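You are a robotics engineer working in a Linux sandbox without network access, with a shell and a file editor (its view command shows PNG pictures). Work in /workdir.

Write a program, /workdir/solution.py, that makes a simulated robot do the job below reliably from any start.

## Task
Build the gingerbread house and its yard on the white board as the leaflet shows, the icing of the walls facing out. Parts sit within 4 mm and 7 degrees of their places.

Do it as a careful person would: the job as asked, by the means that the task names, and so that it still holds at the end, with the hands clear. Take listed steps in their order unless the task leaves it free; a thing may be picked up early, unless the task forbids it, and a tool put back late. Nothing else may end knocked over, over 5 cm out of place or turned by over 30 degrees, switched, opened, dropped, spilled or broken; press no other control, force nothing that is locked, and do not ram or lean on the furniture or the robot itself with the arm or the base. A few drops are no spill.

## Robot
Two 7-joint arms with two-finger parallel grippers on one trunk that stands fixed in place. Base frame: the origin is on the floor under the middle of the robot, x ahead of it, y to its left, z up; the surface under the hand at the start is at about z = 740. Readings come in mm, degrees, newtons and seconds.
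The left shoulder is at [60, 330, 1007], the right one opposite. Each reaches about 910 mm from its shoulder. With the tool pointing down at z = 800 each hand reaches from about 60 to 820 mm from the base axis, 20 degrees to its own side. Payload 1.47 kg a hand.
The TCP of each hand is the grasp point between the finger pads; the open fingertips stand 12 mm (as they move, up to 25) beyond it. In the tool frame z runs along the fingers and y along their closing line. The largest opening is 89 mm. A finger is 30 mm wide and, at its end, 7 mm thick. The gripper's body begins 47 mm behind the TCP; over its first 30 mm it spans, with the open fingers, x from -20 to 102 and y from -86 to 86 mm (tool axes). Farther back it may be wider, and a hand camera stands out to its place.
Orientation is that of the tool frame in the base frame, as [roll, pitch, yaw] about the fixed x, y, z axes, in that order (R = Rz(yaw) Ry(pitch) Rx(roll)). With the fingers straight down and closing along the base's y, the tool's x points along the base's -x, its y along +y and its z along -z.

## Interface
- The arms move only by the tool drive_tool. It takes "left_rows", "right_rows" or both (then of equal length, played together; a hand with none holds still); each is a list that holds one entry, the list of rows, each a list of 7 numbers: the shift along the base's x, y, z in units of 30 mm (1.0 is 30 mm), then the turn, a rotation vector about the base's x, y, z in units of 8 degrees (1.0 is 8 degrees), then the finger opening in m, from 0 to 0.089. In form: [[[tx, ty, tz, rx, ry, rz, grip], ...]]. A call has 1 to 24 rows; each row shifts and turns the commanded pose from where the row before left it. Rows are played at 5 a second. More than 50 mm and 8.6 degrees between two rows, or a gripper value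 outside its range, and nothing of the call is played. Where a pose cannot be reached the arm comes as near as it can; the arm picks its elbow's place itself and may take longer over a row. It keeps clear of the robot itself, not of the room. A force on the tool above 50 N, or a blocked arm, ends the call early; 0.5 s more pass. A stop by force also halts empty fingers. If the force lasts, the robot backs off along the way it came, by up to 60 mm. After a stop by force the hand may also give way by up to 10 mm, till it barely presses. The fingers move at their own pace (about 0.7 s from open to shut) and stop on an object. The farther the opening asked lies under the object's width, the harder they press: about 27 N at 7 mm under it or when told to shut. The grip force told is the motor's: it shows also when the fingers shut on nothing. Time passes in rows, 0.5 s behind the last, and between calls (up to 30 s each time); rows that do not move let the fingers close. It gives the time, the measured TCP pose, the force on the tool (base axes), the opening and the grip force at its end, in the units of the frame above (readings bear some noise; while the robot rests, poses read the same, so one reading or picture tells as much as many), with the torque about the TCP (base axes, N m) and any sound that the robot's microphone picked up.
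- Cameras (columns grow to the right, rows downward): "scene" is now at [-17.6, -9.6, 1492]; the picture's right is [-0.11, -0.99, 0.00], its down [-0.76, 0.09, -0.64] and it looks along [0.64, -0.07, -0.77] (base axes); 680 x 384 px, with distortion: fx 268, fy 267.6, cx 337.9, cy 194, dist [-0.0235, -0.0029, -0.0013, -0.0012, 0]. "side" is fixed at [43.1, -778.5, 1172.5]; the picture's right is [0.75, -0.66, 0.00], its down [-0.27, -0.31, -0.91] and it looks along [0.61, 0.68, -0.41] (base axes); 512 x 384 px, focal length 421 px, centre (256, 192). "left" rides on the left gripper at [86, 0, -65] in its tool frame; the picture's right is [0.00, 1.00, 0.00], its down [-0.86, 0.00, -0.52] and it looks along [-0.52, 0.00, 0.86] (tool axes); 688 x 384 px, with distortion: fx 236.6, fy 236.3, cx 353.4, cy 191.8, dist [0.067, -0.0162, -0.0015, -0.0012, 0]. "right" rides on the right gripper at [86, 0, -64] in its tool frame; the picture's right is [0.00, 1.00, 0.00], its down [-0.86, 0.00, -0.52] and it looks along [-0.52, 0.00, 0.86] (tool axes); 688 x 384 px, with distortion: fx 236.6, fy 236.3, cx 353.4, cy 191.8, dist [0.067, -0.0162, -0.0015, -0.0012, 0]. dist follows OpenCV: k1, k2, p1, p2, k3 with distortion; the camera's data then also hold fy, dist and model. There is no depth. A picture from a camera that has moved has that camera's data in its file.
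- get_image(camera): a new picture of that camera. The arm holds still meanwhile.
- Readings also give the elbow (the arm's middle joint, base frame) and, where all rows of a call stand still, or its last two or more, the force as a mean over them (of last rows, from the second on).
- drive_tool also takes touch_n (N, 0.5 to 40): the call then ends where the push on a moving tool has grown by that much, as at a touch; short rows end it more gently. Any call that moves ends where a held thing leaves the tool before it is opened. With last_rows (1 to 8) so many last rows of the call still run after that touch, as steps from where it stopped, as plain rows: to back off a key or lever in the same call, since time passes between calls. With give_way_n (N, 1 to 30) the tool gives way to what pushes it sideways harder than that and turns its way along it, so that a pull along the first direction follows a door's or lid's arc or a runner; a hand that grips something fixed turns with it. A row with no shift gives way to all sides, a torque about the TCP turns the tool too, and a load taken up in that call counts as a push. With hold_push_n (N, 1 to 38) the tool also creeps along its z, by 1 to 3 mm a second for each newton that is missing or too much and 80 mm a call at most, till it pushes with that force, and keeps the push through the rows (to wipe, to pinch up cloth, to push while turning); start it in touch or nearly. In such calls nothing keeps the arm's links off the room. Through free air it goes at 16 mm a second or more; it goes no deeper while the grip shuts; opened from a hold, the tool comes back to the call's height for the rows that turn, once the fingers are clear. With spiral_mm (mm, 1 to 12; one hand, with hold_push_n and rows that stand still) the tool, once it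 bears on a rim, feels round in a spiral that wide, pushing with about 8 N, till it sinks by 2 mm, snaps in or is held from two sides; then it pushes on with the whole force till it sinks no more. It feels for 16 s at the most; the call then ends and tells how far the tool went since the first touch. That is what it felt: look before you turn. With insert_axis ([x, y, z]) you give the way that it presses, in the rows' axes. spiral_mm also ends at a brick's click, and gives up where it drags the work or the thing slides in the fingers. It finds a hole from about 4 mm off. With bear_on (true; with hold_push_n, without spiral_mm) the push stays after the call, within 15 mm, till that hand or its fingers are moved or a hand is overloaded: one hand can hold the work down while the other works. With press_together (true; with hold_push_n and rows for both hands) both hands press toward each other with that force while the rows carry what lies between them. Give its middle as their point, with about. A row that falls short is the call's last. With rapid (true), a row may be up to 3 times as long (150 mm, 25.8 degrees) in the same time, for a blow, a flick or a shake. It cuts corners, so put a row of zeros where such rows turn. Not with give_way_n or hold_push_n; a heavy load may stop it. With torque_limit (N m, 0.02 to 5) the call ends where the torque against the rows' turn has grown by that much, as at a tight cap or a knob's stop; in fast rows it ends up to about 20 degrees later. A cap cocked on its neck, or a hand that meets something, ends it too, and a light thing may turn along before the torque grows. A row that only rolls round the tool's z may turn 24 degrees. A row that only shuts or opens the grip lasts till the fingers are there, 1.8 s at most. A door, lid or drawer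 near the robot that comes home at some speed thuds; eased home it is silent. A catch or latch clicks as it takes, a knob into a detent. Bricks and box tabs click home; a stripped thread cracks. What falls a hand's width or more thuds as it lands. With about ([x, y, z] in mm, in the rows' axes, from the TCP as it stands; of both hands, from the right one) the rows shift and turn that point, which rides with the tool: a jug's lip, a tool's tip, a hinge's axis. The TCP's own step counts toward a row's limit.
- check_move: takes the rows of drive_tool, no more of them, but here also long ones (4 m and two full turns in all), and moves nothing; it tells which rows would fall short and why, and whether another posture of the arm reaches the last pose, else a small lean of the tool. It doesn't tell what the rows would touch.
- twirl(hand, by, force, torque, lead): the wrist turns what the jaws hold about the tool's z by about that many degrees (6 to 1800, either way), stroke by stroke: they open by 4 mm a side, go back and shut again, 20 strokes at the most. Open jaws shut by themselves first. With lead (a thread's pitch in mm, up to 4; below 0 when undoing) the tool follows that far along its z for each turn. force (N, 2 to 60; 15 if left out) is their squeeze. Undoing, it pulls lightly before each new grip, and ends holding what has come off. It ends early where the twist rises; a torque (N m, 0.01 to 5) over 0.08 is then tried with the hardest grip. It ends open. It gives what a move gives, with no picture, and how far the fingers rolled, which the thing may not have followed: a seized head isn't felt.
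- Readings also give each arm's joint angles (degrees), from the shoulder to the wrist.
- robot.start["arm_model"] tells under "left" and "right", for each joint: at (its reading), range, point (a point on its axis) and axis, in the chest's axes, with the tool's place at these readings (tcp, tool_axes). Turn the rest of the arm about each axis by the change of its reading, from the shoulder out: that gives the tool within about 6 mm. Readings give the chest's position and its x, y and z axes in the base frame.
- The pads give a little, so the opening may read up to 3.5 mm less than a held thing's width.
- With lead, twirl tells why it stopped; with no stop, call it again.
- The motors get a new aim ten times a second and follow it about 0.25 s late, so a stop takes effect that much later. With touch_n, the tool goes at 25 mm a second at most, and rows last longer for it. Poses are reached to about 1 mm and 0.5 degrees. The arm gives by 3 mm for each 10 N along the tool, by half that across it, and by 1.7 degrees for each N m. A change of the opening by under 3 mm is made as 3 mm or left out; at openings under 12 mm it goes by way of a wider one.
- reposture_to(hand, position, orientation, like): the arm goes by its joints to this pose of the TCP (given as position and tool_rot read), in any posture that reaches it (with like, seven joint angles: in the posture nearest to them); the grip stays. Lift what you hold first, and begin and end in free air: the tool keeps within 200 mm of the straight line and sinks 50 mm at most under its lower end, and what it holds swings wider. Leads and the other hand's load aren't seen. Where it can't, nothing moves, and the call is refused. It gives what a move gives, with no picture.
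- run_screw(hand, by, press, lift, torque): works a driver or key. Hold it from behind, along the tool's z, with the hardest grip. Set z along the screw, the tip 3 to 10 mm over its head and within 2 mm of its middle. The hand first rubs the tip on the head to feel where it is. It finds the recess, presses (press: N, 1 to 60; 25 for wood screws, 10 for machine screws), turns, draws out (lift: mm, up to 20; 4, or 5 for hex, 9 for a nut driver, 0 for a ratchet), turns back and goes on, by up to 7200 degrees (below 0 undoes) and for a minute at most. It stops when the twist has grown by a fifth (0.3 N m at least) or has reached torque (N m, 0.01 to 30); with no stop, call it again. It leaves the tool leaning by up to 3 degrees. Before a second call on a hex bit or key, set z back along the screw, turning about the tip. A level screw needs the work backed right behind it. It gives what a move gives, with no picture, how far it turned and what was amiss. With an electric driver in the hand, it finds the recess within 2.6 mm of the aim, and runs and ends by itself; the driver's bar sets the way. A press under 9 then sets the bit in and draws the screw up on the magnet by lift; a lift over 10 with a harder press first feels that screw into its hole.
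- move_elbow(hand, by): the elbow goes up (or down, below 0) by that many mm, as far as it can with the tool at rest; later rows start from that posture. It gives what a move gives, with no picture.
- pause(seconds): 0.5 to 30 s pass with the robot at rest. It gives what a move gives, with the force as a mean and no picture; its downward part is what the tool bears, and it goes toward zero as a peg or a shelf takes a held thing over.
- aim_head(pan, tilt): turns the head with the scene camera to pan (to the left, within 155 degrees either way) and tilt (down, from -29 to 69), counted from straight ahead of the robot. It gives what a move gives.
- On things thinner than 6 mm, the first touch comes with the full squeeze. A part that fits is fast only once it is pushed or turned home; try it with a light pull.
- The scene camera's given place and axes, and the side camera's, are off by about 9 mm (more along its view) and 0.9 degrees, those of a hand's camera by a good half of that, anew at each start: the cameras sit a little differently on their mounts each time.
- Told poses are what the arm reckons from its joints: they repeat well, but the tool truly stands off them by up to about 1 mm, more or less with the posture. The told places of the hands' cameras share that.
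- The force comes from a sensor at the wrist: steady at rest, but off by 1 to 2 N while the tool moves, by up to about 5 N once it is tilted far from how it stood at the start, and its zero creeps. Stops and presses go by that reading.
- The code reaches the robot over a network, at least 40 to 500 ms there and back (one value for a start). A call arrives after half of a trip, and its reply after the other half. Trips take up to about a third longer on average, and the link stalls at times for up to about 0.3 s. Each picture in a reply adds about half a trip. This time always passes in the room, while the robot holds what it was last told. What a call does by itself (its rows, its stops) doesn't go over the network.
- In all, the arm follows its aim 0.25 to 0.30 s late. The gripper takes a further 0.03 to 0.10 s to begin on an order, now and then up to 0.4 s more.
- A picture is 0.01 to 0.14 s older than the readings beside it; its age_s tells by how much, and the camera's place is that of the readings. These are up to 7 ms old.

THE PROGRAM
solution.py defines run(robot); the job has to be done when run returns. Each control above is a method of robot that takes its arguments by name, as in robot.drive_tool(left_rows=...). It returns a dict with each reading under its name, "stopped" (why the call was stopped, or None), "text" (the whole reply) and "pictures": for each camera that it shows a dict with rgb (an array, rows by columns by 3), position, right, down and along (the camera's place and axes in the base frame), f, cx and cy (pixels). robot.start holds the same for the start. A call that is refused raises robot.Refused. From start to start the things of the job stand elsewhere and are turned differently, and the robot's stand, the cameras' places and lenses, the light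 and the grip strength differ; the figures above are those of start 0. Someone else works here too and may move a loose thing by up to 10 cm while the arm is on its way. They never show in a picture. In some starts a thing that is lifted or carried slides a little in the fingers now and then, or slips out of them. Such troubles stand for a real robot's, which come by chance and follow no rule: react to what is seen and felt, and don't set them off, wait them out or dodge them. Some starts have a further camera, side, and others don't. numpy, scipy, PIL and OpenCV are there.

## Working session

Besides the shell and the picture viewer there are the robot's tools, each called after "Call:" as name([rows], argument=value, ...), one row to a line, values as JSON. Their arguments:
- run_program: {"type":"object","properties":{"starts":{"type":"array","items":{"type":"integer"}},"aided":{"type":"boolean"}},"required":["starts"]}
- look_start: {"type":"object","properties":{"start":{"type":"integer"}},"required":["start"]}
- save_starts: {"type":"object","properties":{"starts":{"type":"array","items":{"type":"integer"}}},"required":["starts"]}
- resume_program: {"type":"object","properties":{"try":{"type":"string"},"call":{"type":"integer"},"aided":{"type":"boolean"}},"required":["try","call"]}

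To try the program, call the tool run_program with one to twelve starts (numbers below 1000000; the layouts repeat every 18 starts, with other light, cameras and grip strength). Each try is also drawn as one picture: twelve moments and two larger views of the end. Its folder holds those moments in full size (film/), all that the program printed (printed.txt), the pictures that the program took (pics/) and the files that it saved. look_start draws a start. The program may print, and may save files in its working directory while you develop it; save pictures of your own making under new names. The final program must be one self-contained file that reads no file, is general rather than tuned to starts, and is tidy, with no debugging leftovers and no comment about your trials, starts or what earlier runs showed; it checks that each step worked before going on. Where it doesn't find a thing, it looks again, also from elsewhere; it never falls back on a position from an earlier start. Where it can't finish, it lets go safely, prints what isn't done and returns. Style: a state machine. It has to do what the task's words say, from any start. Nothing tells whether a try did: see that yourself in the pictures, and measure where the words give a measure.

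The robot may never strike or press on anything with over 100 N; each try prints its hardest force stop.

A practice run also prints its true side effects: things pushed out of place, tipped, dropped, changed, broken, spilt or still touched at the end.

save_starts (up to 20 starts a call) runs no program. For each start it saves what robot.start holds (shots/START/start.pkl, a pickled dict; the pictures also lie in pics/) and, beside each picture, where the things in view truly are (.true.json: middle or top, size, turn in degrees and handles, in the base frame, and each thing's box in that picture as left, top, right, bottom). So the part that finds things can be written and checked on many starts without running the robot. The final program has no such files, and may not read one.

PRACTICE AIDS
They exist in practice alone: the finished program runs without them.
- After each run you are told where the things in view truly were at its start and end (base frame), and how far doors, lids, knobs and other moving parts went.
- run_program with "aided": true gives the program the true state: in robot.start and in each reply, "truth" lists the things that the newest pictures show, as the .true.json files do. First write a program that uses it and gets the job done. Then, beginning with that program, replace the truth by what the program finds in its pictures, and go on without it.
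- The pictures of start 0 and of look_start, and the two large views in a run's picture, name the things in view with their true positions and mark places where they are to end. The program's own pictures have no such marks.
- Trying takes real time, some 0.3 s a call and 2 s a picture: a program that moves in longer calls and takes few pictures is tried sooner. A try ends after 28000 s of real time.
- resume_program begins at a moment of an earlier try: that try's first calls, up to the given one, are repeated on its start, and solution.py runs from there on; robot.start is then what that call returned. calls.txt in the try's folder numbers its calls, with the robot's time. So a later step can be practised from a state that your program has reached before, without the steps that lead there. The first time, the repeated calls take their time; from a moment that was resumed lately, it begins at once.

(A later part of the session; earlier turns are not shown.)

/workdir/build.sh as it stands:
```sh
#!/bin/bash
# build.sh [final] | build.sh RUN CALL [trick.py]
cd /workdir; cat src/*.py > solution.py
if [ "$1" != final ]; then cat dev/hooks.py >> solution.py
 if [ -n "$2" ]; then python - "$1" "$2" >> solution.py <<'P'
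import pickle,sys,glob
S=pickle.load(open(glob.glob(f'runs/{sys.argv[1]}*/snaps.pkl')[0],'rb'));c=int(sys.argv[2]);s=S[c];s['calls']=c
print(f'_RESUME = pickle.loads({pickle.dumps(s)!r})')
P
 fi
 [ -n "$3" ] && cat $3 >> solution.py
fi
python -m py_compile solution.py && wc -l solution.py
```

```bash
cd /workdir && cat src/55_plan.py src/60_eyes.py
```

```text
# ------------------------------------------------------------------ planning

HOPELESS = 30.0
RELAY_COST = 4.0
# Where one hand takes a part from the other, and the ways in which the two may be turned there.
MEETING = shift(430, 0, 860)
TILTS = np.array([turn(Z * yaw) @ turn(X * roll) @ turn(Y * pitch)
                  for yaw in (0, 25, -25, 50, -50) for roll in (0, 15, -15) for pitch in (0, -20)])

Plan = collections.namedtuple('Plan', 'cost arm seat grasp width back pick_turn place_turn')


class End:
    """One end of a transfer: what it costs to have the hand there with each grasp, in each turn of the part.

    Grasps like the shunned ones, which are poses of the tool, cost more.
    """

    def __init__(self, arm, shape, pose, way_out, obstacles, shunned=()):
        self.shape, self.grasps, self.way_out, self.obstacles = shape, grasps_of(shape), way_out, obstacles
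        self.tools = (pose @ SYMMETRIES[shape])[:, None] @ self.grasps.tool
        self.backed = self.tools.copy()
        self.backed[..., 3] -= self.tools[..., 2] * self.grasps.back[:, None]
        strain = np.max([arm.strain(tools) for tools in (self.tools, shift(way_out) @ self.tools, self.backed)], axis=0)
        for width in np.unique(self.grasps.width):
            chosen = (self.grasps.width == width) & np.isfinite(strain)
            tips = np.array([(x, y, fingertip(open_for(width)), 1) for x in (-PAD_HALF_WIDTH, PAD_HALF_WIDTH)
                             for y in np.array([-1, 1]) * (open_for(width) / 2 + 7)])
            grounded = obstacles.above_ground((tips @ transposed(self.tools[chosen]))[..., :3]).min(1) <= 1
            strain[chosen] += np.where(grounded, np.inf, 0)
        self.costs = strain + weakness(shape, self.grasps, pose)
        for tool in shunned:
            self.costs += 3 * np.exp(5 * ((self.tools * tool)[..., :3, :3].sum((-1, -2)) - 3))

    def least(self):
        return self.costs.min(0)

    def best(self, index, limit):
        """The least cost of a grasp with the hand's clearance counted in, and the turn that has it."""
        best, opening = (limit, None), open_for(self.grasps.width[index])
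        for turned in np.argsort(self.costs[:, index]):
            cost, tool = self.costs[turned, index], self.tools[turned, index]
            if cost >= best[0]:
                break
            gap = np.inf
            for pose in (tool, tool @ shift(0, 0, -15), tool @ shift(0, 0, -35), shift(self.way_out / 2) @ tool,
                         shift(self.way_out) @ tool, self.backed[turned, index]):
                if cost + crowding(gap) < best[0]:
                    gap = min(gap, self.obstacles.hand_gap(pose, opening))
            if cost + crowding(gap) < best[0]:
                best = (cost + crowding(gap), turned)
        return best

    def fits(self, index):
        """Whether the open hand goes over the part itself."""
        tool, width = self.grasps.tool[index], self.grasps.width[index]
        return hand_gap(open_for(width), apply(inverse(tool), self.shape.cloud)) > 0.8

    def choices(self, count):
        """So many cheap grasps that are unlike each other, with their costs and turns."""
        free, chosen = [], []
        for width in np.unique(self.grasps.width):
            indices = np.flatnonzero((self.grasps.width == width) & (self.least < HOPELESS))
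            trials = ((*self.best(index, HOPELESS), index) for index in indices[np.argsort(self.least[indices])])
            free += itertools.islice((trial for trial in trials if trial[1] is not None), 12 * count)
        for cost, turned, index in sorted(free):
            unlike = (length((self.grasps.tool[index] - self.grasps.tool[other]) * (20, 20, 20, 1)) > 8 for *_, other in chosen)
            if len(chosen) < count and all(unlike) and self.fits(index):
                chosen.append((cost, turned, index))
        return chosen


def crowding(gap):
    """The cost of passing so near to something."""
    return 2.0 / gap ** 1.5 if gap > 1 else np.inf


def pick_end(arm, part, obstacles, shunned):
    """The end where an arm takes a part as it now stands, lies or is held out."""
    if part.giver:
        obstacles = obstacles.with_hand(part.giver.pose, open_for(part.giver.job.width))
    return End(arm, part.shape, part.pose, part.source().way_out(), obstacles, shunned)


def seat_end(arm, seat, obstacles):
    """The end at a seat; a part held by its edges is hard to guide into one."""
    end = End(arm, seat.shape, seat.pose @ seat.rest, seat.way_out(), obstacles)
    end.costs += 8 * (end.grasps.cost >= ON_EDGES) * (seat.entry > 0)
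    return end


def plan_transfer(picks, seat, obstacles, limit=HOPELESS):
    """The best arm and grasp to take a part to a seat, or None; picks holds each arm's end at the part."""
    shape, grasps, best = seat.shape, grasps_of(seat.shape), None
    for arm, pick in picks.items():
        place = seat_end(arm, seat, obstacles)
        for index in np.argsort(pick.least + place.least)[:1500]:
            if pick.least[index] + place.least[index] >= limit - 0.1:
                break
            place_cost, place_turn = place.best(index, limit - pick.least[index])
            pick_cost, pick_turn = pick.best(index, limit - place_cost) if place_turn is not None else (0, None)
            if pick_turn is not None and pick.fits(index):
                limit = pick_cost + place_cost
                best = Plan(limit, arm, seat, grasps.tool[index], grasps.width[index], grasps.back[index],
                            SYMMETRIES[shape][pick_turn], seat.rest @ SYMMETRIES[shape][place_turn])
    return best


def relays(part, table):
    """Kinds of places where a part can wait for another grip, the safest first, each with its extra cost.

    A fallen gumdrop is too small to be righted in the fingers: it is let go so far tipped that it topples
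    one side nearer to upright.
    """
    yield RELAY_COST, [slot for slot in table.free_slots(part) if slot is not part.seat]
    tilt = angle_between(Z, part.pose[:3, 2])
    if part.shape in GUMDROPS.values() and tilt > 60:
        yield RELAY_COST, table.free_spots(part, turn(Y * (tilt - 60)), 4)
    elif part.shape not in (CANE, LOWER_TREE, UPPER_TREE):
        yield RELAY_COST * (3 if part.shape in THIN else 1), table.free_spots(part, np.eye(4))


def plan_relay(picks, arms, part, table, limit):
    """The first leg of a cheap way to a part's goal that sets it down for another grip, or None.

    The plan's cost is that of the whole way.
    """
    now, later = Obstacles(table.bodies(part)), Obstacles(table.bodies_at_turn(part))
    best = None
    for extra, seats in relays(part, table):
        for seat in seats:
            first = plan_transfer(picks, seat, now, min(limit - extra, HOPELESS))
            if first and seat.rest[2, 2] < 1:
                return first
            second = first and plan_transfer({arm: seat_end(arm, seat, later) for arm in arms}, part.goal, later,
                                             min(limit - extra - first.cost, HOPELESS))
            if second:
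                best = first._replace(cost=first.cost + second.cost + extra)
                limit = best.cost - 1
        if best:
            break
    return best


def meeting(giver, taker, give, take):
    """The least awkward turn of a part for two arms whose tools have these poses on it, and its cost."""
    down, across = unit(give[:3, 2] + take[:3, 2]), unit(give[:3, 2] - take[:3, 2]) * giver.sign
    upright = frame(axes=[np.cross(across, down), -across, -down]) @ shift(-take[:3, 3])
    poses = MEETING @ TILTS @ upright
    strain = giver.strain(poses @ give) + taker.strain(poses @ take)
    return poses[strain.argmin()], strain.min()


def plan_handover(picks, arms, part, table, limit):
    """The first leg of the cheapest way to a part's goal that passes it to the other hand in the air, or None."""
    shape, grasps, obstacles, best = part.shape, grasps_of(part.shape), Obstacles(table.bodies(part)), None
    ends = [(RELAY_COST, part.goal)] + [(3 * RELAY_COST, slot) for slot in table.free_slots(part)[::3]]
    for giver, pick in picks.items():
        taker = arms[giver is arms[0]]
        takes = [(extra + cost, index) for extra, seat in ends for cost, _, index in seat_end(taker, seat, obstacles).choices(30)]
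        for (pick_cost, turned, first), (take_cost, second), flip in itertools.product(
                pick.choices(30), takes, SYMMETRIES[shape][:2]):
            give, take = grasps.tool[first], flip @ grasps.tool[second]
            pose, strain = meeting(giver, taker, give, take) if pick_cost + take_cost < limit else (None, np.inf)
            cost = pick_cost + take_cost + strain
            if cost < limit:
                hand = apply(inverse(take) @ give, hand_cloud(round(open_for(grasps.width[first]))))
                cost += crowding(min(hand_gap(open_for(grasps.width[second]), hand + back * Z) for back in (0, 15, 35)) - 2)
            if cost < limit:
                while min(obstacles.load_gap(shape, pose), *(obstacles.hand_gap(pose @ tool, 89) for tool in (give, take))) < 24:
                    pose = shift(15 * Z) @ pose
                limit, seat = cost, Seat('the other hand', shape, None, pose, -HOVER)
                best = Plan(cost, giver, seat, give, grasps.width[first], grasps.back[first], SYMMETRIES[shape][turned], np.eye(4))
    return best


def press_on(arm, part, way, obstacles):
    """The cost and the pose of the shut hand to press on a lying part, free all along a way, or None."""
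    spots = apply(part.pose, part.shape.skin[part.shape.skin_normal @ part.pose[2, :3] > 0.8])
    off_centre = np.linalg.norm(spots - apply(part.pose, part.shape.skin.mean(0)), axis=1)
    trials = []
    for yaw, lean in itertools.product(range(0, 360, 45), [0 * X] + [size * direction(angle) for size in (25, 45) for angle in range(0, 360, 45)]):
        corners = apply(tool_pose((0, 0, 0), yaw, lean), hand_corners(0))
        tip = corners[corners[:, 2] < corners[:, 2].min() + 1].mean(0)
        for index in np.argsort(off_centre)[::len(spots) // 12 + 1][:8]:
            tool = tool_pose(spots[index] - tip, yaw, lean)
            trials.append((max(arm.strain(tool), arm.strain(shift(way) @ tool)) + off_centre[index] / 10, tool))
    return next(((cost, tool) for cost, tool in sorted(trials, key=lambda trial: trial[0]) if cost < HOPELESS
                 and all(obstacles.hand_gap(shift(offset) @ tool, 0) > 4 for offset in (0 * Z, way, way / 2, 30 * Z))), None)


def plan_drag(arms, part, table):
    """The arm, its pose and the way to slide a lying part to where it can be taken, or None."""
    obstacles, options = Obstacles(table.bodies(part)), []

    def room(way):
        return obstacles.load_gap(part.shape, shift(way + 3 * Z) @ part.pose)

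    least = min(room(0 * Z), 2.5) - 0.7
    for angle in range(0, 360, 30):
        for way in np.outer((30, 55, 80), direction(angle)):
            if min(room(way - back * unit(way)) for back in range(0, 30, 5)) < least:
                break
            picks = [cost for arm in arms
                     for cost, *_ in End(arm, part.shape, shift(way) @ part.pose, 20 * Z, obstacles).choices(1)]
            falls = table.floor(part.middle + way) < table.floor(part.middle)
            options.append((min(picks, default=HOPELESS) + 3 * falls + length(part.middle + way - MEETING[:3, 3]) / 60, way))
    for _, way in sorted(options, key=lambda option: option[0])[:6]:
        presses = [(*press, arm) for arm in arms for press in [press_on(arm, part, way, obstacles)] if press]
        if presses:
            _, tool, arm = min(presses, key=lambda press: press[0])
            return arm, tool, way
    return None


def plan_route(arm, goal, obstacles, load, margin):
    """Waypoints from the arm's pose to a goal, as low as a margin from the obstacles allows, or None."""
    def gap(tool):
        least = obstacles.hand_gap(tool, max(arm.grip, arm.opening))
        return least if load is None else min(least, obstacles.load_gap(load.shape, tool @ load.local))

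    def passable(tool):
        needed = min([margin] + [end_gap - 1 + 0.15 * (length((tool - end)[:2, 3]) + apart(tool, end)[1]) for end, end_gap in ends])
        return arm.spare_reach(tool) > LEAST_SPARE - 4 and gap(tool) > needed

    ends = [(end, gap(end)) for end in (arm.pose, goal)]
    routes = [[goal]]
    for rise, pull in sorted(itertools.product((0, 25, 50, 80, 120, 170), (0, 60, 130)), key=sum):
        height = max(arm.pose[2, 3], goal[2, 3]) + rise
        up, over = (arm.within_reach(shift(0, 0, height - end[2, 3]) @ end, LEAST_SPARE + 4) for end in (arm.pose, goal))
        middle = (arm.split(up) + arm.split(over)) / 2
        middle = tool_pose(middle[:3] - pull * direction(bearing(middle[:3] - arm.shoulder)), middle[3], middle[4:])
        routes.append([up, arm.within_reach(middle, 30), over, goal])
    for route in routes:
        poses = [pose for a, b in zip([arm.pose] + route, route) for pose in arm.path(a, b, 10, 5)]
        if all(passable(pose) for start in range(4) for pose in poses[start::4]):
            return route
    return None


def viewpoints(arm, target, distance, obstacles):
    """Poses of the tool from which its camera sees a spot, each from another side."""
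    outward = direction(bearing(target - arm.shoulder))
    for roll, away, aside in ((0, 30, 0), (70, 15, 0), (-70, 15, 0), (0, 12, 25), (0, 0, 0), (0, 12, -25),
                              (140, 0, 0), (-140, 0, 0)):
        pose = tool_pose((0, 0, 0), bearing(outward) + 180 + roll, np.cross(outward, Z) * away + outward * aside)
        for farther in range(0, 150, 25):
            placed = arm.within_reach(shift(target - apply(pose, (10, 0, distance + farther))) @ pose, 25)
            if obstacles.hand_gap(placed, arm.grip) > 35:
                yield placed
                break


# ------------------------------------------------------------------ keeping track of things


def white_of(view, board):
    """The colour that the board's top has in a picture."""
    _, u, v = view.faces(BOARD, board, [])
    return np.percentile(view.rgb[v, u], 60, axis=0)


def reversed_pose(shape, pose):
    """The pose after half a turn about the shape's own upright middle line."""
    return pose @ about(shift(shape.middle), turn(Z * 180))


def as_held(part):
    return pinched(part.shape, part.local, np.clip((part.giver.opening - 0.45) / part.giver.job.width, 0.78, 1))


def measure(shape, pose, views, bodies, pivot, play, stray, sink=np.inf):
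    """Sights a shape at a pose with a little play, unless it has clearly strayed from there.

    Both play and stray are sizes along and about the axes of the pivot; it can't be lower by more than sink.
    """
    def possible(poses):
        return (poses - pose)[..., 2, :] @ np.r_[shape.middle, 1] > -sink

    near, far = (about(pivot, scatter(sizes, 1500)) @ pose for sizes in (play, stray))
    stayed = [sight(shape, pose, views, play, bodies, pivot, (5, 3, 2))]
    if shape is CANE:
        stayed.append(search(shape, near, views, np.array(play) / 2, bodies, pivot, tries=2))
    strayed = search(shape, far[possible(far)], views, np.array(stray) / 3, bodies, pivot, tries=2)
    return likeliest(max(stayed, key=merit), *[strayed] * int(possible(strayed.pose)))


class Eyes:
    """Brings the table's beliefs into line with pictures."""

    def __init__(self, table):
        self.table, self.semblance = table, np.eye(4)

    def model(self, carrier):
        """The board or a rack with its parts as one shape, its height, and the bodies that may hide it."""
        shape, members = self.table.load(carrier)
        return shape, BOARD_TOP if carrier.shape is BOARD else RACK_TOP, self.table.bodies(*members, *self.table.trays)

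    def discover(self, carrier, view):
        """Finds the board or a rack anywhere in the scene camera's picture."""
        shape, height, bodies = self.model(carrier)
        shape = BOARD if carrier.shape is BOARD else shape
        tint = {BOARD: Colour.WHITE, HOUSE_RACK: Colour.BISCUIT, YARD_RACK: Colour.PALE}[carrier.shape]
        poses = guesses(shape, tint, [view], [shift(0, 0, height)], count=60000)
        found = search(shape, poses[poses[:, 1, 0] < -0.4], [view], (12, 12, 6, 0.5, 0.5, 4), bodies)
        if found.support > 0.55:
            carrier.put(rested(found.pose, height))

    def discover_leaflet(self, view):
        behind = shift(self.table.board.pose[:2, 3] + (220, 0), TABLE) @ turn(Z * -90)
        found = search(LEAFLET, behind @ scatter((90, 70, 0, 0, 0, 12), 15000), [view], (12, 12, 1, 0.3, 0.3, 4))
        if found.support > 0.55:
            self.table.leaflet.put(rested(found.pose, TABLE))

    def follow(self, carrier, views, astray=0.0):
        """Measures the board or a rack anew; astray is how far it may be from where it was."""
        before, (shape, height, bodies) = carrier.pose, self.model(carrier)
        start = rested(before, height)
        if astray:
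            poses = start @ scatter((astray, astray, 0, 0, 0, 1 + astray / 5), int(300 * astray))
            start = rested(search(shape, poses, views, (7, 7, 2, 0.2, 0.2, 2.5), bodies, tries=3).pose, height)
        if carrier.shape is BOARD:
            carrier.put(start)
            shape, bodies = BOARD, self.table.bodies(carrier)
        found = fit(shape, start, views, (3, 3, 0.2 if shape is BOARD else 0.05, 0.03, 0.03, 1), bodies,
                    reaches=(7, 4, 2.5, 2))
        good = (found.support - (0.66 if shape is BOARD else 0.5)) * found.samples > 7
        carrier.put(found.pose if good else before)
        return good

    def recognise(self, part, views, trusting=False):
        """Sights a part about where it is believed to be and measures it anew; tells whether it shows there.

        If trusting, a part in a seat is taken to be in it or gone, and not askew.
        """
        shape, pose, bodies = part.shape, part.pose, self.table.bodies(part)
        if not part.seat:
            found = measure(shape, pose, views, bodies, shift(part.middle), (3, 3, 0.05, 0.05, 0.05, 3), (15, 15, 0, 0, 0, 12))
        elif trusting:
            found = sight(shape, pose, views, PLAY[shape], bodies, pose, (5, 3, 2))
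        else:
            found = measure(shape, pose, views, bodies, pose, PLAY[shape], (4, 4, 5, 6, 6, 6), sink=1.5)
        if convincing(found):
            self.table.register(part, found.pose)
        return found

    def note_grip(self, part, view):
        """Notes where a part, whose place in the fingers is known, seems to be from that hand's camera."""
        found = sight(as_held(part), part.pose, [view], (1, 0.5, 1.5, 0.1, 0.7, 0.1), self.table.bodies(part),
                      part.carrier.pose, (5, 3, 2))
        self.semblance = inverse(part.pose) @ found.pose if found.support > 0.5 else np.eye(4)

    def slid_pose(self, part, views):
        """The pose of a part in the fingers if it has slid or turned there, else None.

        The first of the views is that of the hand which holds it.
        """
        arm, shape = part.carrier, as_held(part)
        semblance, slack = (self.semblance, (1.2, 1.2)) if len(views) == 1 else (np.eye(4), (2.5, 2))
        swivel = 5.0 * (part.shape is ROOF)
        found = measure(shape, part.pose @ semblance, views, self.table.bodies(part) + views[0].fingers, arm.pose,
                        np.array([3, 0.5, 3, 0.3 + swivel, 3, 0.3 + swivel]) * 0.1 * len(views) ** 2,
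                        (3, 0, 8, swivel, 8, swivel))
        pose = found.pose @ inverse(semblance)
        return pose if found.support > 0.5 and not within(shape, pose, part.pose, *slack) else None

    def follow_offer(self, part, views):
        """Measures a part that one hand holds out to the other; tells whether it shows there."""
        found = measure(as_held(part), part.pose, views, self.table.bodies(part) + views[0].fingers, part.giver.pose,
                        (1.5, 0.7, 1.5, 0.7, 3, 1), (4, 0, 6, 2, 18, 3))
        if convincing(found):
            part.put(found.pose, part.giver)
        return convincing(found)

    def spot(self, part, views, near, radius, least_support=0.0):
        """Looks for a part in its seats, standing, lying or leaning: anywhere, or within a radius of a place."""
        shape, bodies = part.shape, self.table.bodies(part)
        known = [body for body in bodies if body[0] is LEAFLET or body[0] in RESTS]

        def possible(sighting):
            return sighting.pose is not None and self.table.admits(part, sighting.pose)

        def among(rests, tilt, count):
            rests = [grounded(shape, rest, height) for rest in rests for height in (TABLE + 2, BOARD_TOP + 1)]
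            poses = guesses(shape, shape.skin_colour[0], views, rests, known, count, near, radius)
            return search(shape, poses, views, (4, 4, 2 + tilt / 3, tilt, tilt, 6), bodies)

        seats = [seat.pose for seat in (part.goal, *self.table.free_slots(part))
                 if near is None or length((seat.pose[:3, 3] - near)[:2]) < radius + shape.radius]
        sightings = [sight(shape, pose, views, (1, 1, 1, 1, 1, 1), bodies) for pose in seats]
        sightings = sorted(filter(possible, sightings + [among(RESTS[shape][:1], 0.3, 12000)]), key=merit)[-1:]
        if near is not None:
            wobbles = scatter((0, 0, 0, 25, 25, 0), 90)
            leaning = [wobble @ rest for wobble, rest in zip(wobbles, itertools.cycle(RESTS[shape]))]
            askew = [pose @ about(shift(shape.middle), scatter((5, 5, 8, 10, 10, 8), 4000)) for pose in seats]
            sightings += [among(RESTS[shape], 0.5, 25000), among(leaning, 6, 40000)]
            sightings += [search(shape, np.vstack(askew), views, (3, 3, 3, 4, 4, 4), bodies)] if askew else []
        found = likeliest(UNSEEN, *filter(possible, sightings))
        if not convincing(found) or found.support < least_support:
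            return False
        if shape is ROOF:
            found = max(found, sight(shape, reversed_pose(shape, found.pose), views, (3, 3, 2, 1, 1, 3), bodies), key=merit)
        self.table.register(part, found.pose)
        self.read_icing(part, views)
        return True

    def face_colours(self, part, views, side, columns, rows):
        """The colours that the pictures show at a grid of spots on the front (-1) or back (1) of a plate."""
        points = apply(part.pose, [(x, 3.5 * side, z) for x in columns for z in rows])
        colours = [np.zeros((0, 3))]
        for view in views:
            facing = points[unit(view.eye - points) @ part.pose[:3, 1] * side > 0.3]
            u, v = np.int32(view.project(facing[view.sees(facing, self.table.bodies(part))]) + 0.5).T
            colours.append(view.rgb[v, u] + 4)
        return np.vstack(colours)

    def read_icing(self, part, views):
        """Turns the belief about a gable or a wall round if its icing is on the other side."""
        def icing(side):
            red, _, blue = self.face_colours(part, views, side, np.arange(-34, 35, 1.5), np.arange(24, 61, 1.5)).T
            return np.mean(blue > 0.55 * red) if len(red) > 300 else 0.025

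        if part.shape in (GABLE, WALL) and icing(1) > icing(-1):
            self.table.register(part, reversed_pose(part.shape, part.pose))

    def door_on(self, gable, views):
        """Above zero if a gable shows the red door, below if it doesn't, and zero if its front isn't seen."""
        middle, beside = (self.face_colours(gable, views, -1, columns, range(30, 49, 2))
                          for columns in (range(-8, 9, 2), (-27, -25, -23, -21, 21, 23, 25, 27)))
        if min(len(middle), len(beside)) < 20:
            return 0.0
        return np.median(np.log(middle[:, 0] / middle[:, 1])) - np.median(np.log(beside[:, 0] / beside[:, 1])) - 0.3
```

```bash
cd /workdir && cat src/40_arm.py dev/hooks.py dev/dropall.py sm lg
```

```text
# ------------------------------------------------------------------ the arms

DOWN = frame(axes=np.diag([-1.0, 1.0, -1.0]))
ARM_SPAN = 649.0
WRIST_OFFSET = 76.0
WRIST_TO_TCP = 247.0
LEAST_SPARE = 6.0
LEAST_SHIFT, LEAST_TURN = 1.15, 0.55


def tool_pose(place, yaw, lean=(0, 0, 0)):
    """Fingers down, camera towards yaw + 180 degrees, then leaned by a level rotation vector."""
    return shift(place) @ turn(lean) @ turn(Z * yaw) @ DOWN


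class Arm:
    """One arm: its kinematics, its moves and its camera."""

    def __init__(self, robot, side):
        self.robot, self.side = robot, side
        self.sign = 1 if side == 'left' else -1
        model, chest = robot.start['arm_model'][side], np.array(robot.start['chest position'], float)
        self.zero, self.limits = np.array(model['at'], float), np.array(model['range'], float)
        self.pivots, self.axes = np.array(model['point']) + chest, unit(model['axis'])
        self.tool = frame(np.array(model['tcp']) + chest, np.array(model['tool_axes']).T)
        self.shoulder = chest + (60, 330 * self.sign, 0)
        self.home = tool_pose((380, 400 * self.sign, 1000), 180)
        self.forget_calibration()
        self.read(robot.start)
        self.grip, self.job = min(self.opening, 89.0), None

    def forget_calibration(self):
        """The camera's pose in the tool frame, and its white."""
        self.mount, self.white = None, (1, 1, 1)

    def read(self, reply):
        def reading(name):
            return np.array(reply[f'{self.side}_{name}'], float)

        self.pose = frame(reading('position'), Rotation.from_euler('xyz', reading('tool_rot'), degrees=True).as_matrix())
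        self.opening, self.squeeze = float(reading('opening')), float(reading('gripper_force'))
        self.stopped = reply['stopped']

    def forward(self, joints):
        moved, pivots, axes = np.eye(4), [], []
        for pivot, axis, angle in zip(self.pivots, self.axes, joints - self.zero):
            pivots.append(apply(moved, pivot))
            axes.append(moved[:3, :3] @ axis)
            moved = shift(pivots[-1]) @ turn(axes[-1] * angle) @ shift(-pivots[-1]) @ moved
        return moved @ self.tool, np.array(pivots), np.array(axes)

    def posture(self, pose):
        """Joint angles for a pose with the elbow up and the arm least twisted."""
        joints = np.array([bearing(pose[:3, 3] - self.shoulder), 0, 0, 90, 0, 80, 0.0])
        for attempt in range(80):
            tool, pivots, axes = self.forward(joints)
            error = np.r_[(pose - tool)[:3, 3] / 300, np.radians(rotation_of(pose @ inverse(tool)))]
            jacobian = np.c_[np.cross(axes, tool[:3, 3] - pivots) / 300, axes].T
            solver = jacobian.T @ np.linalg.inv(jacobian @ jacobian.T + 1e-4 * np.eye(6))
            change = solver @ error
            if attempt < 60:
                change -= 0.3 * (np.eye(7) - solver @ jacobian) @ np.radians(joints * (0, 0, 1, 0, 1, 0, 0))
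            change *= min(1, 0.2 / max(1e-9, np.abs(change).max()))
            joints = np.clip(joints + np.degrees(change), self.limits[:, 0] + 2, self.limits[:, 1] - 2)
        return joints

    def spare_reach(self, poses):
        """By how much the arm could stretch farther at a pose, or at each of many."""
        axis = poses[..., :3, 2]
        wrist = poses[..., :3, 3] - WRIST_TO_TCP * axis - self.shoulder
        along, across = (wrist * axis).sum(-1), np.linalg.norm(np.cross(wrist, axis), axis=-1)
        return ARM_SPAN - np.hypot(along, across - WRIST_OFFSET)

    def strain(self, poses):
        """How awkward a pose is, or each of many; infinite where the arm can't take it."""
        outward = np.einsum('...i,...ij->...j', poses[..., :3, 3] - self.shoulder, poses[..., :3, :3])
        roll = np.degrees(np.abs(np.arctan2(outward[..., 1], outward[..., 0])))
        lean = np.degrees(np.arccos(np.clip(-poses[..., 2, 2], -1, 1)))
        spare = self.spare_reach(poses)
        strain = (lean / 40) ** 2 + (roll / 140) ** 4 + (np.maximum(45 - spare, 0) / 25) ** 2
        return np.where((spare > LEAST_SPARE) & (roll < 160) & (lean < 66), strain, np.inf)

    def within_reach(self, pose, spare):
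        """The pose, drawn towards the shoulder as far as it takes to leave so much spare reach."""
        inward = -direction(bearing(pose[:3, 3] - self.shoulder))
        for _ in range(60):
            if self.spare_reach(pose) < spare:
                pose = shift(6 * inward) @ pose
        return pose

    def split(self, pose):
        """A pose as place, yaw and lean; the yaw is counted so that the wrist never passes its stop."""
        axis = pose[:3, 2]
        lean = unit(np.cross(-Z, axis)) * angle_between(-Z, axis)
        yaw = bearing(-(turn(-lean) @ pose)[:3, 0])
        outward = bearing(pose[:3, 3] - self.shoulder)
        return np.r_[pose[:3, 3], outward + (yaw - outward) % 360, lean]

    def path(self, start, goal, stride, swing=7.0):
        """Poses from start to goal, at most stride mm and swing degrees apart."""
        a, b = self.split(start), self.split(goal)
        count = int(np.ceil(max(length((b - a)[:3]) / stride, length((b - a)[3:]) / swing, 1e-6)))
        return [tool_pose(c[:3], c[3], c[4:]) for c in np.linspace(a, b, count + 1)[1:]]

    def drive(self, poses, **options):
        rows = [np.r_[(b - a)[:3, 3] / 30, rotation_of(b @ inverse(a)) / 8, self.grip / 1000].tolist()
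                for a, b in zip([self.pose] + poses, poses)]
        self.read(self.robot.drive_tool(**{f'{self.side}_rows': [rows]}, **options))

    def move(self, *goals, stride=35.0, **options):
        """Drives through the goals; tells whether it got to the end without a stop."""
        poses = []
        for start, goal in zip((self.pose,) + goals, goals):
            poses += self.path(start, goal, stride)
        for first in range(0, len(poses), 24):
            self.drive(poses[first:first + 24], **options)
            if self.stopped or max(apart(self.pose, poses[:first + 24][-1])) > 5:
                return False
        return True

    def settle(self, goal, point=(0, 0, 0), **options):
        """Brings a point of the tool to where a goal has it, as nearly as the arm's least steps allow."""
        for _ in range(4):
            twist = rotation_of(goal @ inverse(self.pose))
            twist *= np.abs(twist) > LEAST_TURN / 2
            turned = shift(self.pose[:3, 3]) @ turn(twist) @ frame(axes=self.pose[:3, :3])
            miss = apply(goal, point) - apply(turned, point)
            miss *= np.abs(miss) > LEAST_SHIFT / 2
            if not miss.any() and not twist.any():
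                break
            if not self.move(shift(miss) @ turned, **options):
                return False
        return True

        self.grip = float(np.clip(opening, 0, 89))
        self.drive([self.pose] * 2)

    def look(self):
        picture = self.robot.get_image(camera=self.side)['pictures'][self.side]
        if self.mount is None:
            self.mount = inverse(self.pose) @ told_camera(picture)
        return View(picture, self.pose @ self.mount, self.white, self.pose, self.opening)

    def reposture(self, pose):
        """Goes by the joints to a pose in free air, in the posture that leaves the most play."""
        angles = Rotation.from_matrix(pose[:3, :3]).as_euler('xyz', degrees=True)
        try:
            self.read(self.robot.reposture_to(hand=self.side, position=pose[:3, 3].tolist(),
                                              orientation=angles.tolist(), like=self.posture(pose).tolist()))
        except self.robot.Refused:
            return False
        return not self.stopped




# ================= development hooks (not part of the final program)
import pickle, time, traceback
np.set_printoptions(suppress=True, precision=1, linewidth=200)
_L = open('log.txt', 'w'); _G = dict(t=0, truth=None, calls=0, b=None, rec=[], state='', pics=0)
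_NAMES = {BOARD: 'board', GABLE: 'gable', WALL: 'wall', ROOF: 'roof', CHIMNEY: 'chimney', FENCE: 'fence', LOWER_TREE: 'lower', UPPER_TREE: 'upper', CANE: 'cane', LEAFLET: 'leaflet', HOUSE_RACK: 'hrack', YARD_RACK: 'yrack', **{s: c.name.lower() for c, s in GUMDROPS.items()}}
_SH = {'snow board': BOARD, 'door gable': GABLE, 'window gable': GABLE, 'gingerbread wall': WALL, 'gingerbread roof': ROOF, 'biscuit chimney': CHIMNEY, 'biscuit fence': FENCE, 'tree lower half': LOWER_TREE, 'tree upper half': UPPER_TREE, 'candy cane': CANE}
def log(*a): print(*a, file=_L, flush=True)
def _err(shape, pose):
    c = [t for t in _G['truth'] or [] if _SH.get(t['name']) is shape]
    if not c or pose is None: return ''
    m = apply(pose, shape.middle); t = min(c, key=lambda t: length(m - t['centre']))
    return f"err{(m - t['centre']) @ pose[:3, :3]} tilt {angle_between(Z, pose[:3, 2]):.0f}/{t['tilt']}"
class _Spy:
    def __init__(s, r): s.r = r; s.start = r.start; s.Refused = r.Refused
    def __getattr__(s, n):
        f = getattr(s.r, n)
        def g(**k):
            r = f(**k); _G['calls'] += 1; _G['t'] = r.get('time', _G['t'])
            if n == 'get_image':
                _G['pics'] += 1
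                if 'truth' in r: _G['truth'] = r['truth']
            else: _G['last'] = {k: v for k, v in r.items() if k not in ('pictures', 'truth', 'text')}
            if n == 'get_image': pass
            elif r.get('stopped') and _G['state'] != 'insert': log('      STOP', n, str(r['stopped'])[:110])
            for line in r.get('text', '').split('\n'):
                if 'sound' in line.lower() or 'heard' in line.lower(): log('      SOUND', line[:120])
            return r
        return g
def _wrap(cls, name, after):
    f = getattr(cls, name)
    def g(self, *a, **k):
        r = f(self, *a, **k); after(self, r, *a, **k); return r
    setattr(cls, name, g)
def _F(side): return np.array(_G['last'][side + '_ft_force'])
def _moved(arm, ok, *goals, **k):
    if _G['state'] == 'insert' and (k.get('stride') == 1.4 or not ok):
        b = _G['b']; log('      push', k.get('touch_n'), step_between(b.job.seat.pose @ b.job.place_turn, b.part.pose), 'op', arm.opening, 'touch' if arm.stopped else '')
    elif not ok: log('      move failed', arm.side, step_between(goals[-1], arm.pose), 'F', _F(arm.side), 'J', np.round(_G['last'][arm.side + '_joint angles']), 'spare', round(float(arm.spare_reach(goals[-1]))))
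_wrap(Arm, 'move', _moved)
_wrap(Arm, 'set_grip', lambda arm, r, o: log(f"      grip {o:.1f} -> {arm.opening} {_G['last'][arm.side + '_gripper_force']} N F", _F(arm.side)))
_po0 = pads_offset
def pads_offset(*a):
    r = _po0(*a); log('    pads', r[1, 3].round(2)); return r
_wrap(Table, 'register', lambda t, r, p, pose: p.done or log('      reg', p.name, p.seat and p.seat.name, p.middle, p.pose[2, :3].round(2).tolist()))
_me0 = measure
_lk0 = likeliest
def likeliest(*s):
    _G['lk'] = s; return _lk0(*s)
def measure(shape, pose, views, *aa, **k):
    _depth[0] += 1; r = _me0(shape, pose, views, *aa, **k); a, b = _G['lk'][0], _G['lk'][-1]; _depth[0] -= 1
    sh = shape if shape in _NAMES else _G['b'].part.shape
    for v in views: _G['rec'][v.n]['fits'].append((_NAMES[sh], r.pose))
    m = shift(sh.middle)
    log(f"    meas {_NAMES[sh]} v{[v.n for v in views]} s{a.support:.2f} c{a.colour:.2f} n{a.samples:.0f}", _err(sh, a.pose), f"| {merit(b) - merit(a):+.2f}", step_between(pose @ m, b.pose @ m), 'TAKEN ' + _err(sh, b.pose) if r is not a else '')
    return r
_view0 = View.__init__
def _view(self, picture, pose, white, tool=None, opening=0.0):
    _view0(self, picture, pose, white, tool, opening); self.n = len(_G['rec'])
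    _G['rec'].append(dict(pic={**picture, 'rgb': cv2.imencode('.png', picture['rgb'])[1]}, tool=tool, opening=opening, pose=pose, white=white, truth=_G['truth'], state=_G['state'], part=getattr(_G['b'].part, 'name', ''), fits=[], bodies=[(_NAMES[s], p) for s, p in _G['b'].table.bodies() if s in _NAMES]))
View.__init__ = _view
_depth = [0]
def _spy(name):
    f = globals()[name]
    def g(shape, pose, views, *a, **k):
        _depth[0] += 1
        try: r = f(shape, pose, views, *a, **k)
        finally: _depth[0] -= 1
        if not _depth[0] and r.pose is not None:
            if _G['state'] in ('grasp', 'show'): shape = _G['b'].part.shape
            nm = _NAMES.get(shape, 'rack')
            for v in views: _G['rec'][v.n]['fits'].append((nm, r.pose))
            if _G['state'] != 'calibrate': log(f"    {'learn' if _G['state'] in ('grasp', 'show') else 'seen' if _G['state'] == 'approach' and name == 'sight' else name} {nm} v{[v.n for v in views]} s{r.support:.2f} c{getattr(r, 'colour', 0):.2f} n{r.samples:.0f}", step_between(pose, r.pose) if name != 'search' else r.pose[:3, 3], _err(shape, r.pose))
        return r
    globals()[name] = g
for _n in ('fit', 'sight', 'search'): _spy(_n)
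_cal0 = calibrate
def calibrate(v, f):
    r = _cal0(v, f); log('    calibrate', len(v), step_between(np.eye(4), r[0]), r[2], _err(BOARD, r[1])); return r
_pd0 = plan_drag
def plan_drag(*a):
    r = _pd0(*a); log('    drag', r and (r[0].side, r[0].split(r[1]), r[2])); return r
_route0 = plan_route
def plan_route(arm, goal, *a, **k):
    r = _route0(arm, goal, *a, **k)
    if r is None and a[-1] < 3: log('      NO ROUTE', arm.side, arm.split(arm.pose), arm.split(goal))
    return r
def _things(b): return [b.table.board, b.table.leaflet, *b.table.racks, *b.table.parts]
def _snap(b):
    T = _things(b); S = b.table.slots
    return dict(start={**_G['start'], **_G['last']}, arms=[(a.mount, a.white, a.grip) for a in b.arms], scene=(b.scene_correction, b.scene_white), early=[T.index(p) for p in b.early],
                things=[(T.index(t.carrier) if t.carrier else None, t.local, 'goal' if getattr(t, 'done', 0) else S.index(t.seat) if getattr(t, 'seat', None) in S else None) for t in T])
def _state(name):
    f = getattr(Builder, name)
    def g(self):
        _G['b'] = self; _G['state'] = name; t = time.process_time()
        if name != 'choose': log(f"{_G['t']:.0f}s #{_G['calls']} {name.upper()}", getattr(self.part, 'name', '') if name in ('plan', 'seek') else '')
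        elif all(p.pose is not None for p in self.table.parts): _G['snaps'][_G['calls']] = _snap(self); pickle.dump(_G['snaps'], open('snaps.pkl', 'wb'))
        r = _TRICK(self, name) or f(self)
        if name == 'plan' and self.job:
            j = self.job; log(f'    {j.arm.side} cost {j.cost:.1f} w{j.width} to {j.seat.name} grasp', j.grasp[:3, 3], j.grasp[:3, 2], 'cam', j.grasp[:3, 0], f'cpu {time.process_time() - t:.1f}')
        return r
    setattr(Builder, name, g)
for _s in State:
    if _s is not State.DONE: _state(_s.name.lower())
_RESUME = None
def _TRICK(b, name): pass
_init0 = Builder.__init__
def _init(b, robot):
    _init0(b, robot); _G['b'] = b
    if _RESUME:
        T = _things(b); b.scene_correction, b.scene_white = _RESUME['scene']; b.early = [T[i] for i in _RESUME['early']]
        for a, v in zip(b.arms, _RESUME['arms']): a.mount, a.white, a.grip = v
        for t, (c, local, seat) in zip(T, _RESUME['things']):
            t.carrier, t.local = None if c is None else T[c], local
            if isinstance(t, Part): t.seat = t.goal if seat == 'goal' else None if seat is None else b.table.slots[seat]
        for r in b.table.racks:
            if r.local[2, 3] > 760:
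                r.local = r.local @ shift(0, 0, -2)
                for p in b.table.parts:
                    if p.carrier is r: p.local = shift(0, 0, 2) @ p.local
        b.orient = lambda: (b.__dict__.pop('orient'), State.CHOOSE)[1]
Builder.__init__ = _init
_run0 = run
def run(robot):
    spy = _Spy(robot); _G['snaps'] = {}
    if _RESUME: spy.start = _RESUME['start']; _G['calls'] = _RESUME['calls']
    _G['start'] = _G['last'] = {k: v for k, v in spy.start.items() if k not in ('pictures', 'truth', 'text')}
    try: _run0(spy)
    except Exception: log(traceback.format_exc()); print(traceback.format_exc()[-700:])
    log(f"END {_G['t']:.0f}s calls {_G['calls']} pics {_G['pics']} cpu {time.process_time():.0f} mem {__import__('resource').getrusage(0).ru_maxrss // 1024}")
    pickle.dump(_G['rec'], open('rec.pkl', 'wb'))

_DROPPED=set()
def _TRICK(b, name):
    k=b.table.parts.index(b.part) if b.part else -1
    if name=='finish' and b.part and not b.part.done and not b.tries['inspect',None] and k not in _SKIPPED:
        log('    GAVE UP Error',b.part.name);_SKIPPED.add(k);b.finish()
        if b.part.pose is None: b.part.put(shift(2000,0,740))
        b.part.seat=b.part.goal;b.early=[p for p in b.early if p is not b.part];return State.CHOOSE
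    if name=='inspect' and _SKIPPED: return State.FINISH
    if name=='carry' and k not in _DROPPED:
        _DROPPED.add(k);arm=b.job.arm;rng=np.random.default_rng(int(abs(b.table.board.pose[0,3])*1000)+k)
        if rng.random()>_P(k): return
        look=arm.within_reach(shift(Z * LOOKOUT) @ b.tool_at(b.job.seat.entry + HOVER), LEAST_SPARE + 4)
        b.park(b.other(arm))
        route=plan_route(arm,look,Obstacles(b.table.bodies(b.part)),b.part,18) or [look]
        poses=[p for a,c in zip([arm.pose]+route,route) for p in arm.path(a,c,35)]
        n=max(1,int(len(poses)*min(1,rng.random()*1.25)))
        if n>2: arm.move(*poses[:n-2])
        g=arm.grip;arm.grip=open_for(b.job.width)+10;arm.drive(poses[max(0,n-2):n+1]);arm.set_grip(g)
        log('    SOUND DROPPED at'+str(apply(inverse(b.table.board.pose),b.part.middle).round().astype(int).tolist()).replace(' ',''));return b.missing()
_SKIPPED=set()
_P=lambda k: .5
#!/usr/bin/env python
# one line per transfer
import sys,re,glob
for d in sorted(sum((glob.glob(f'/workdir/runs/{a}*') for a in sys.argv[1:]),[])):
    print('==',d.split('/')[-1]);line='';st=''
    for l in open(d+'/log.txt'):
        m=re.match(r'(\d+)s #(\d+) (\w+) ?(.*)',l)
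        if m:
            st=m[3]
            if st=='PLAN': print(line);line=f"#{m[2]} {m[4].strip()}:"
            elif st in('APPROACH','GRASP','RELEASE','CHECK'): pass
            else: line+=' '+{'CARRY':'c','AIM':'a','INSERT':'i'}.get(st,st)
        elif ' cost ' in l: line+=' '+l.split()[0][0].upper()+l.split()[2]+('' if line.split(':')[0].split(' ',1)[1] in l else '>'+l.split(' to ')[1].split(' grasp')[0])
        elif 'push' in l: v=re.search(r'\[(.*?)\]',l)[1].split();line+=f"({float(v[2]):.0f}{'' if 'touch' in l else '!'})"
        elif 'TAKEN' in l: e=re.findall(r'err\[(.*?)\]',l);line+=' T'+st[:2].lower()+(str([round(max(abs(float(x)) for x in q.split())) for q in e]).replace(', ','>') if e else '')
        elif 'left the tool' in l: line+=' SLIP'
        elif 'STOP' in l: line+=' stop'
        elif 'SOUND' in l: line+=' '+l.split()[-1]
        elif 'move failed' in l: line+=' mf'
        elif 'NO ROUTE' in l: line+=' nr'
        elif l.startswith('END') or 'Error' in l: line+=' '+l.strip()
    print(line)
#!/bin/bash
# lg RUN [from-regex] [lines]  : compact log
grep -v "fit board\|search\|sight\|fit rack" /workdir/runs/$1/log.txt | cut -c1-${W:-160} | sed -n "/${2:-.}/,\$p" | head -${3:-9999}
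```

```bash
cd /workdir && ./sm 020_start87 | head -12; ./build.sh 020_start87 139
```

```text
== 020_start87
 ORIENT CALIBRATE SURVEY
#88 door gable: L16.0 c a i(0)
#110 window gable: L13.3>the other hand c at[-340,-49,157] SEEK
#139 window gable: L13.3>the other hand FINISH GAVE UP Error window gable
2305 solution.py
```

Call:
resume_program(try="020_start87", call=139, aided=true)

```text
start 87: the program ran to its end; ended at 827 s after 128 calls; force stops 0; side effects: house gable plain on the floor; picture: runs/021_start87/film.png
truly, at the start (base frame, mm): snow board middle [722.0, 45.0, 749.0], turned -108.0 degrees; window gable middle [817.0, 418.0, 802.0], turned -108.0 degrees; door gable middle [778.0, 301.0, 802.0], turned -108.0 degrees; gingerbread wall middle [771.0, 434.0, 783.0], turned -108.0 degrees; gingerbread roof middle [648.0, 473.0, 758.0], turned 117.0 degrees; tree lower half middle [715.0, -245.0, 781.0], turned -90.0 degrees; tree upper half middle [760.0, -245.0, 783.0], turned -90.0 degrees; biscuit fence middle [670.0, -245.0, 769.0], turned -90.0 degrees; candy cane middle [746.0, -177.0, 782.0], turned 0.0 degrees; gingerbread wall middle [732.0, 316.0, 783.0], turned -108.0 degrees; gingerbread roof middle [613.0, 356.0, 758.0], turned -108.0 degrees; tree lower half middle [715.0, -325.0, 781.0], turned -90.0 degrees; tree upper half middle [760.0, -325.0, 783.0], turned -90.0 degrees; biscuit fence middle [670.0, -325.0, 769.0], turned -90.0 degrees; candy cane middle [746.0, -393.0, 782.0], turned 0.0 degrees; biscuit chimney middle [525.0, -9.0, 762.0], turned 158.0 degrees
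truly, at the end (base frame, mm): snow board middle [722.0, 45.0, 749.0], turned -108.0 degrees; window gable middle [170.0, 346.0, 3.0], turned -91.0 degrees; door gable middle [717.0, 47.0, 801.0], turned -108.0 degrees; gingerbread wall middle [771.0, 434.0, 783.0], turned -108.0 degrees; gingerbread roof middle [648.0, 473.0, 758.0], turned 117.0 degrees; tree lower half middle [715.0, -245.0, 781.0], turned -90.0 degrees; tree upper half middle [760.0, -245.0, 783.0], turned -90.0 degrees; biscuit fence middle [670.0, -245.0, 769.0], turned -90.0 degrees; candy cane middle [746.0, -177.0, 782.0], turned 0.0 degrees; gingerbread wall middle [727.0, 318.0, 783.0], turned -108.0 degrees; gingerbread roof middle [613.0, 356.0, 758.0], turned -108.0 degrees; tree lower half middle [715.0, -325.0, 781.0], turned -90.0 degrees; tree upper half middle [760.0, -325.0, 783.0], turned -90.0 degrees; biscuit fence middle [670.0, -325.0, 769.0], turned -90.0 degrees; candy cane middle [746.0, -393.0, 782.0], turned 0.0 degrees; biscuit chimney middle [525.0, -9.0, 762.0], turned 158.0 degrees
Not in place: window gable, left wall, right wall, left roof, right roof, chimney, left fence, right fence, left lower tree half, right lower tree half, left upper tree half, right upper tree half, left candy cane, right candy cane, red gumdrop, yellow gumdrop, purple gumdrop
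```

```bash
cd /workdir && ./lg 021_start87 . 80; cat runs/021_start87/calls.txt | sed -n 105,160p | cut -c1-200
```

```text
0s #139 PLAN window gable
0s #139 DRAG 
    drag ('left', array([858.6, 393.4, 779.5, 135. ,  31.8, -31.8,   0. ]), array([ -0., -80.,   0.]))
      STOP drive_tool stopped in row 14 (left hand): the force on the tool changed by as much as was asked; the commanded pose now l
      move failed left [ 0.7 -5.8 -5.3  0.4 -0.1  0.1] F [ 0.1 -1.   0.4] J [ 13.  69. -24.  58. -29.  29. -13.] spare 33
      move failed left [-0.3  0.7 16.9 -0.  -0.1 -0.1] F [-0.4 -0.4 -0.3] J [ 17.  75. -23.  48. -28.  38. -10.] spare 24
403s #143 SEEK window gable
      reg window gable None [881.3 340.4 743.5] [0.0, 1.0, 0.0]
      reg window gable None [881.3 340.4 743.5] [-0.0, -1.0, 0.0]
      reg window gable None [881.6 340.5 743.5] [-0.0, 1.0, -0.0]
      reg window gable None [881.6 340.5 743.5] [-0.0, -1.0, 0.0]
451s #158 PLAN window gable
    left cost 30.2 w76.4 to the other hand grasp [  0.  -17.7  92.4] [0.  0.6 0.8] cam [ 0.  -0.8  0.6] cpu 11.0
451s #158 APPROACH 
    meas gable v[7] s0.85 c0.84 n198 err[ 0.9 -0.5  1.5] tilt 90/90 | -0.00 [ 0.6 -0.   0.8 -0.   0.1 -0. ] 
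      reg window gable None [882.1 339.7 743.5] [0.0, -1.0, -0.0]
473s #160 GRASP 
      grip 71.4 -> 73.5 6.4 N F [-0.8  0.   2.8]
    learn gable v[8] s0.71 c0.88 n74 [ 0.1  1.2 -0.3 -0.2  0.  -0. ] err[ 0.5 -2.4  1.7] tilt 90/90
491s #170 CARRY 
    meas gable v[9] s0.65 c0.88 n73 err[ 0.4 -8.2  0.3] tilt 90/81 | +0.06 [  0.   -7.6   0.8 -12.4  -0.   -0. ] 
    meas gable v[10] s0.34 c0.41 n73 err[ -0.2 -39.1 -23.2] tilt 97/56 | +0.16 [-0.1 25.8 37.1 59.8  0.2  0.1] TAKEN err[-0.4  4.8 19.8] tilt 61/56
498s #173 PLAN window gable
    right cost 9.4 w7.0 to window gable grasp [ -5.6   0.  102.7] [ 0.8  0.  -0.6] cam [-0.6  0.  -0.8] cpu 0.4
498s #173 APPROACH 
    meas gable v[12, 11] s0.32 c0.28 n215 err[  1.  -41.1 -22.2] tilt 97/56 | +0.35 [-1.  24.  30.  68.1  0.8  1.1] TAKEN err[-0.7  1.4 18. ] tilt 58/56
503s #176 SEEK window gable
      STOP drive_tool stopped in row 9 (left hand): the held thing left the tool; the commanded pose is now the measured one
      SOUND heard: thud
      move failed left [ 10.6   3.    0.4  -0.   -0.2 -84. ] F [-0.6 -0.8 -0.4] J [ 10. -26.  29. 148.  19.  41.  -0.] spare 352
      SOUND heard: thud
      reg window gable None [ 629.4 -285.6  773.4] [-0.69, 0.65, -0.31]
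      reg window gable None [745.  366.9 798.8] [0.0, -0.0, 1.0]
      reg window gable None [719.2 310.3 795.3] [-0.88, 0.4, 0.24]
812s #265 FINISH 
END 826s calls 267 pics 50 cpu 196 mem 494
105 295.3 s get_image
106 297.2 s drive_tool
107 301.0 s drive_tool
108 302.4 s drive_tool
109 304.8 s drive_tool
110 305.0 s get_image
111 316.8 s drive_tool
112 317.0 s get_image
113 318.3 s drive_tool
114 319.3 s drive_tool
115 320.3 s drive_tool
116 321.3 s drive_tool
117 326.1 s drive_tool
118 327.2 s drive_tool
119 328.8 s drive_tool
120 329.0 s get_image
121 331.0 s drive_tool
122 332.4 s drive_tool
123 333.8 s drive_tool
124 335.2 s drive_tool
125 339.2 s drive_tool
126 340.3 s reposture_to
127 340.6 s get_image
128 345.0 s drive_tool
129 345.2 s get_image
130 348.5 s drive_tool
131 348.7 s get_image
132 353.7 s drive_tool
133 354.0 s get_image
134 370.1 s drive_tool
135 370.4 s get_image
136 373.6 s drive_tool
137 373.9 s get_image
138 378.9 s drive_tool
139 379.2 s get_image
140 393.1 s drive_tool
141 396.6 s drive_tool
142 401.4 s drive_tool
143 403.4 s drive_tool
144 408.6 s drive_tool
145 410.2 s reposture_to
146 410.4 s get_image
147 415.8 s drive_tool
148 416.1 s get_image
149 419.5 s drive_tool
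150 419.7 s get_image
151 425.0 s drive_tool
152 425.3 s get_image
153 441.9 s drive_tool
154 442.1 s get_image
155 445.4 s drive_tool
156 445.6 s get_image
157 450.8 s drive_tool
158 451.0 s get_image
159 473.4 s drive_tool
160 473.6 s get_image
```

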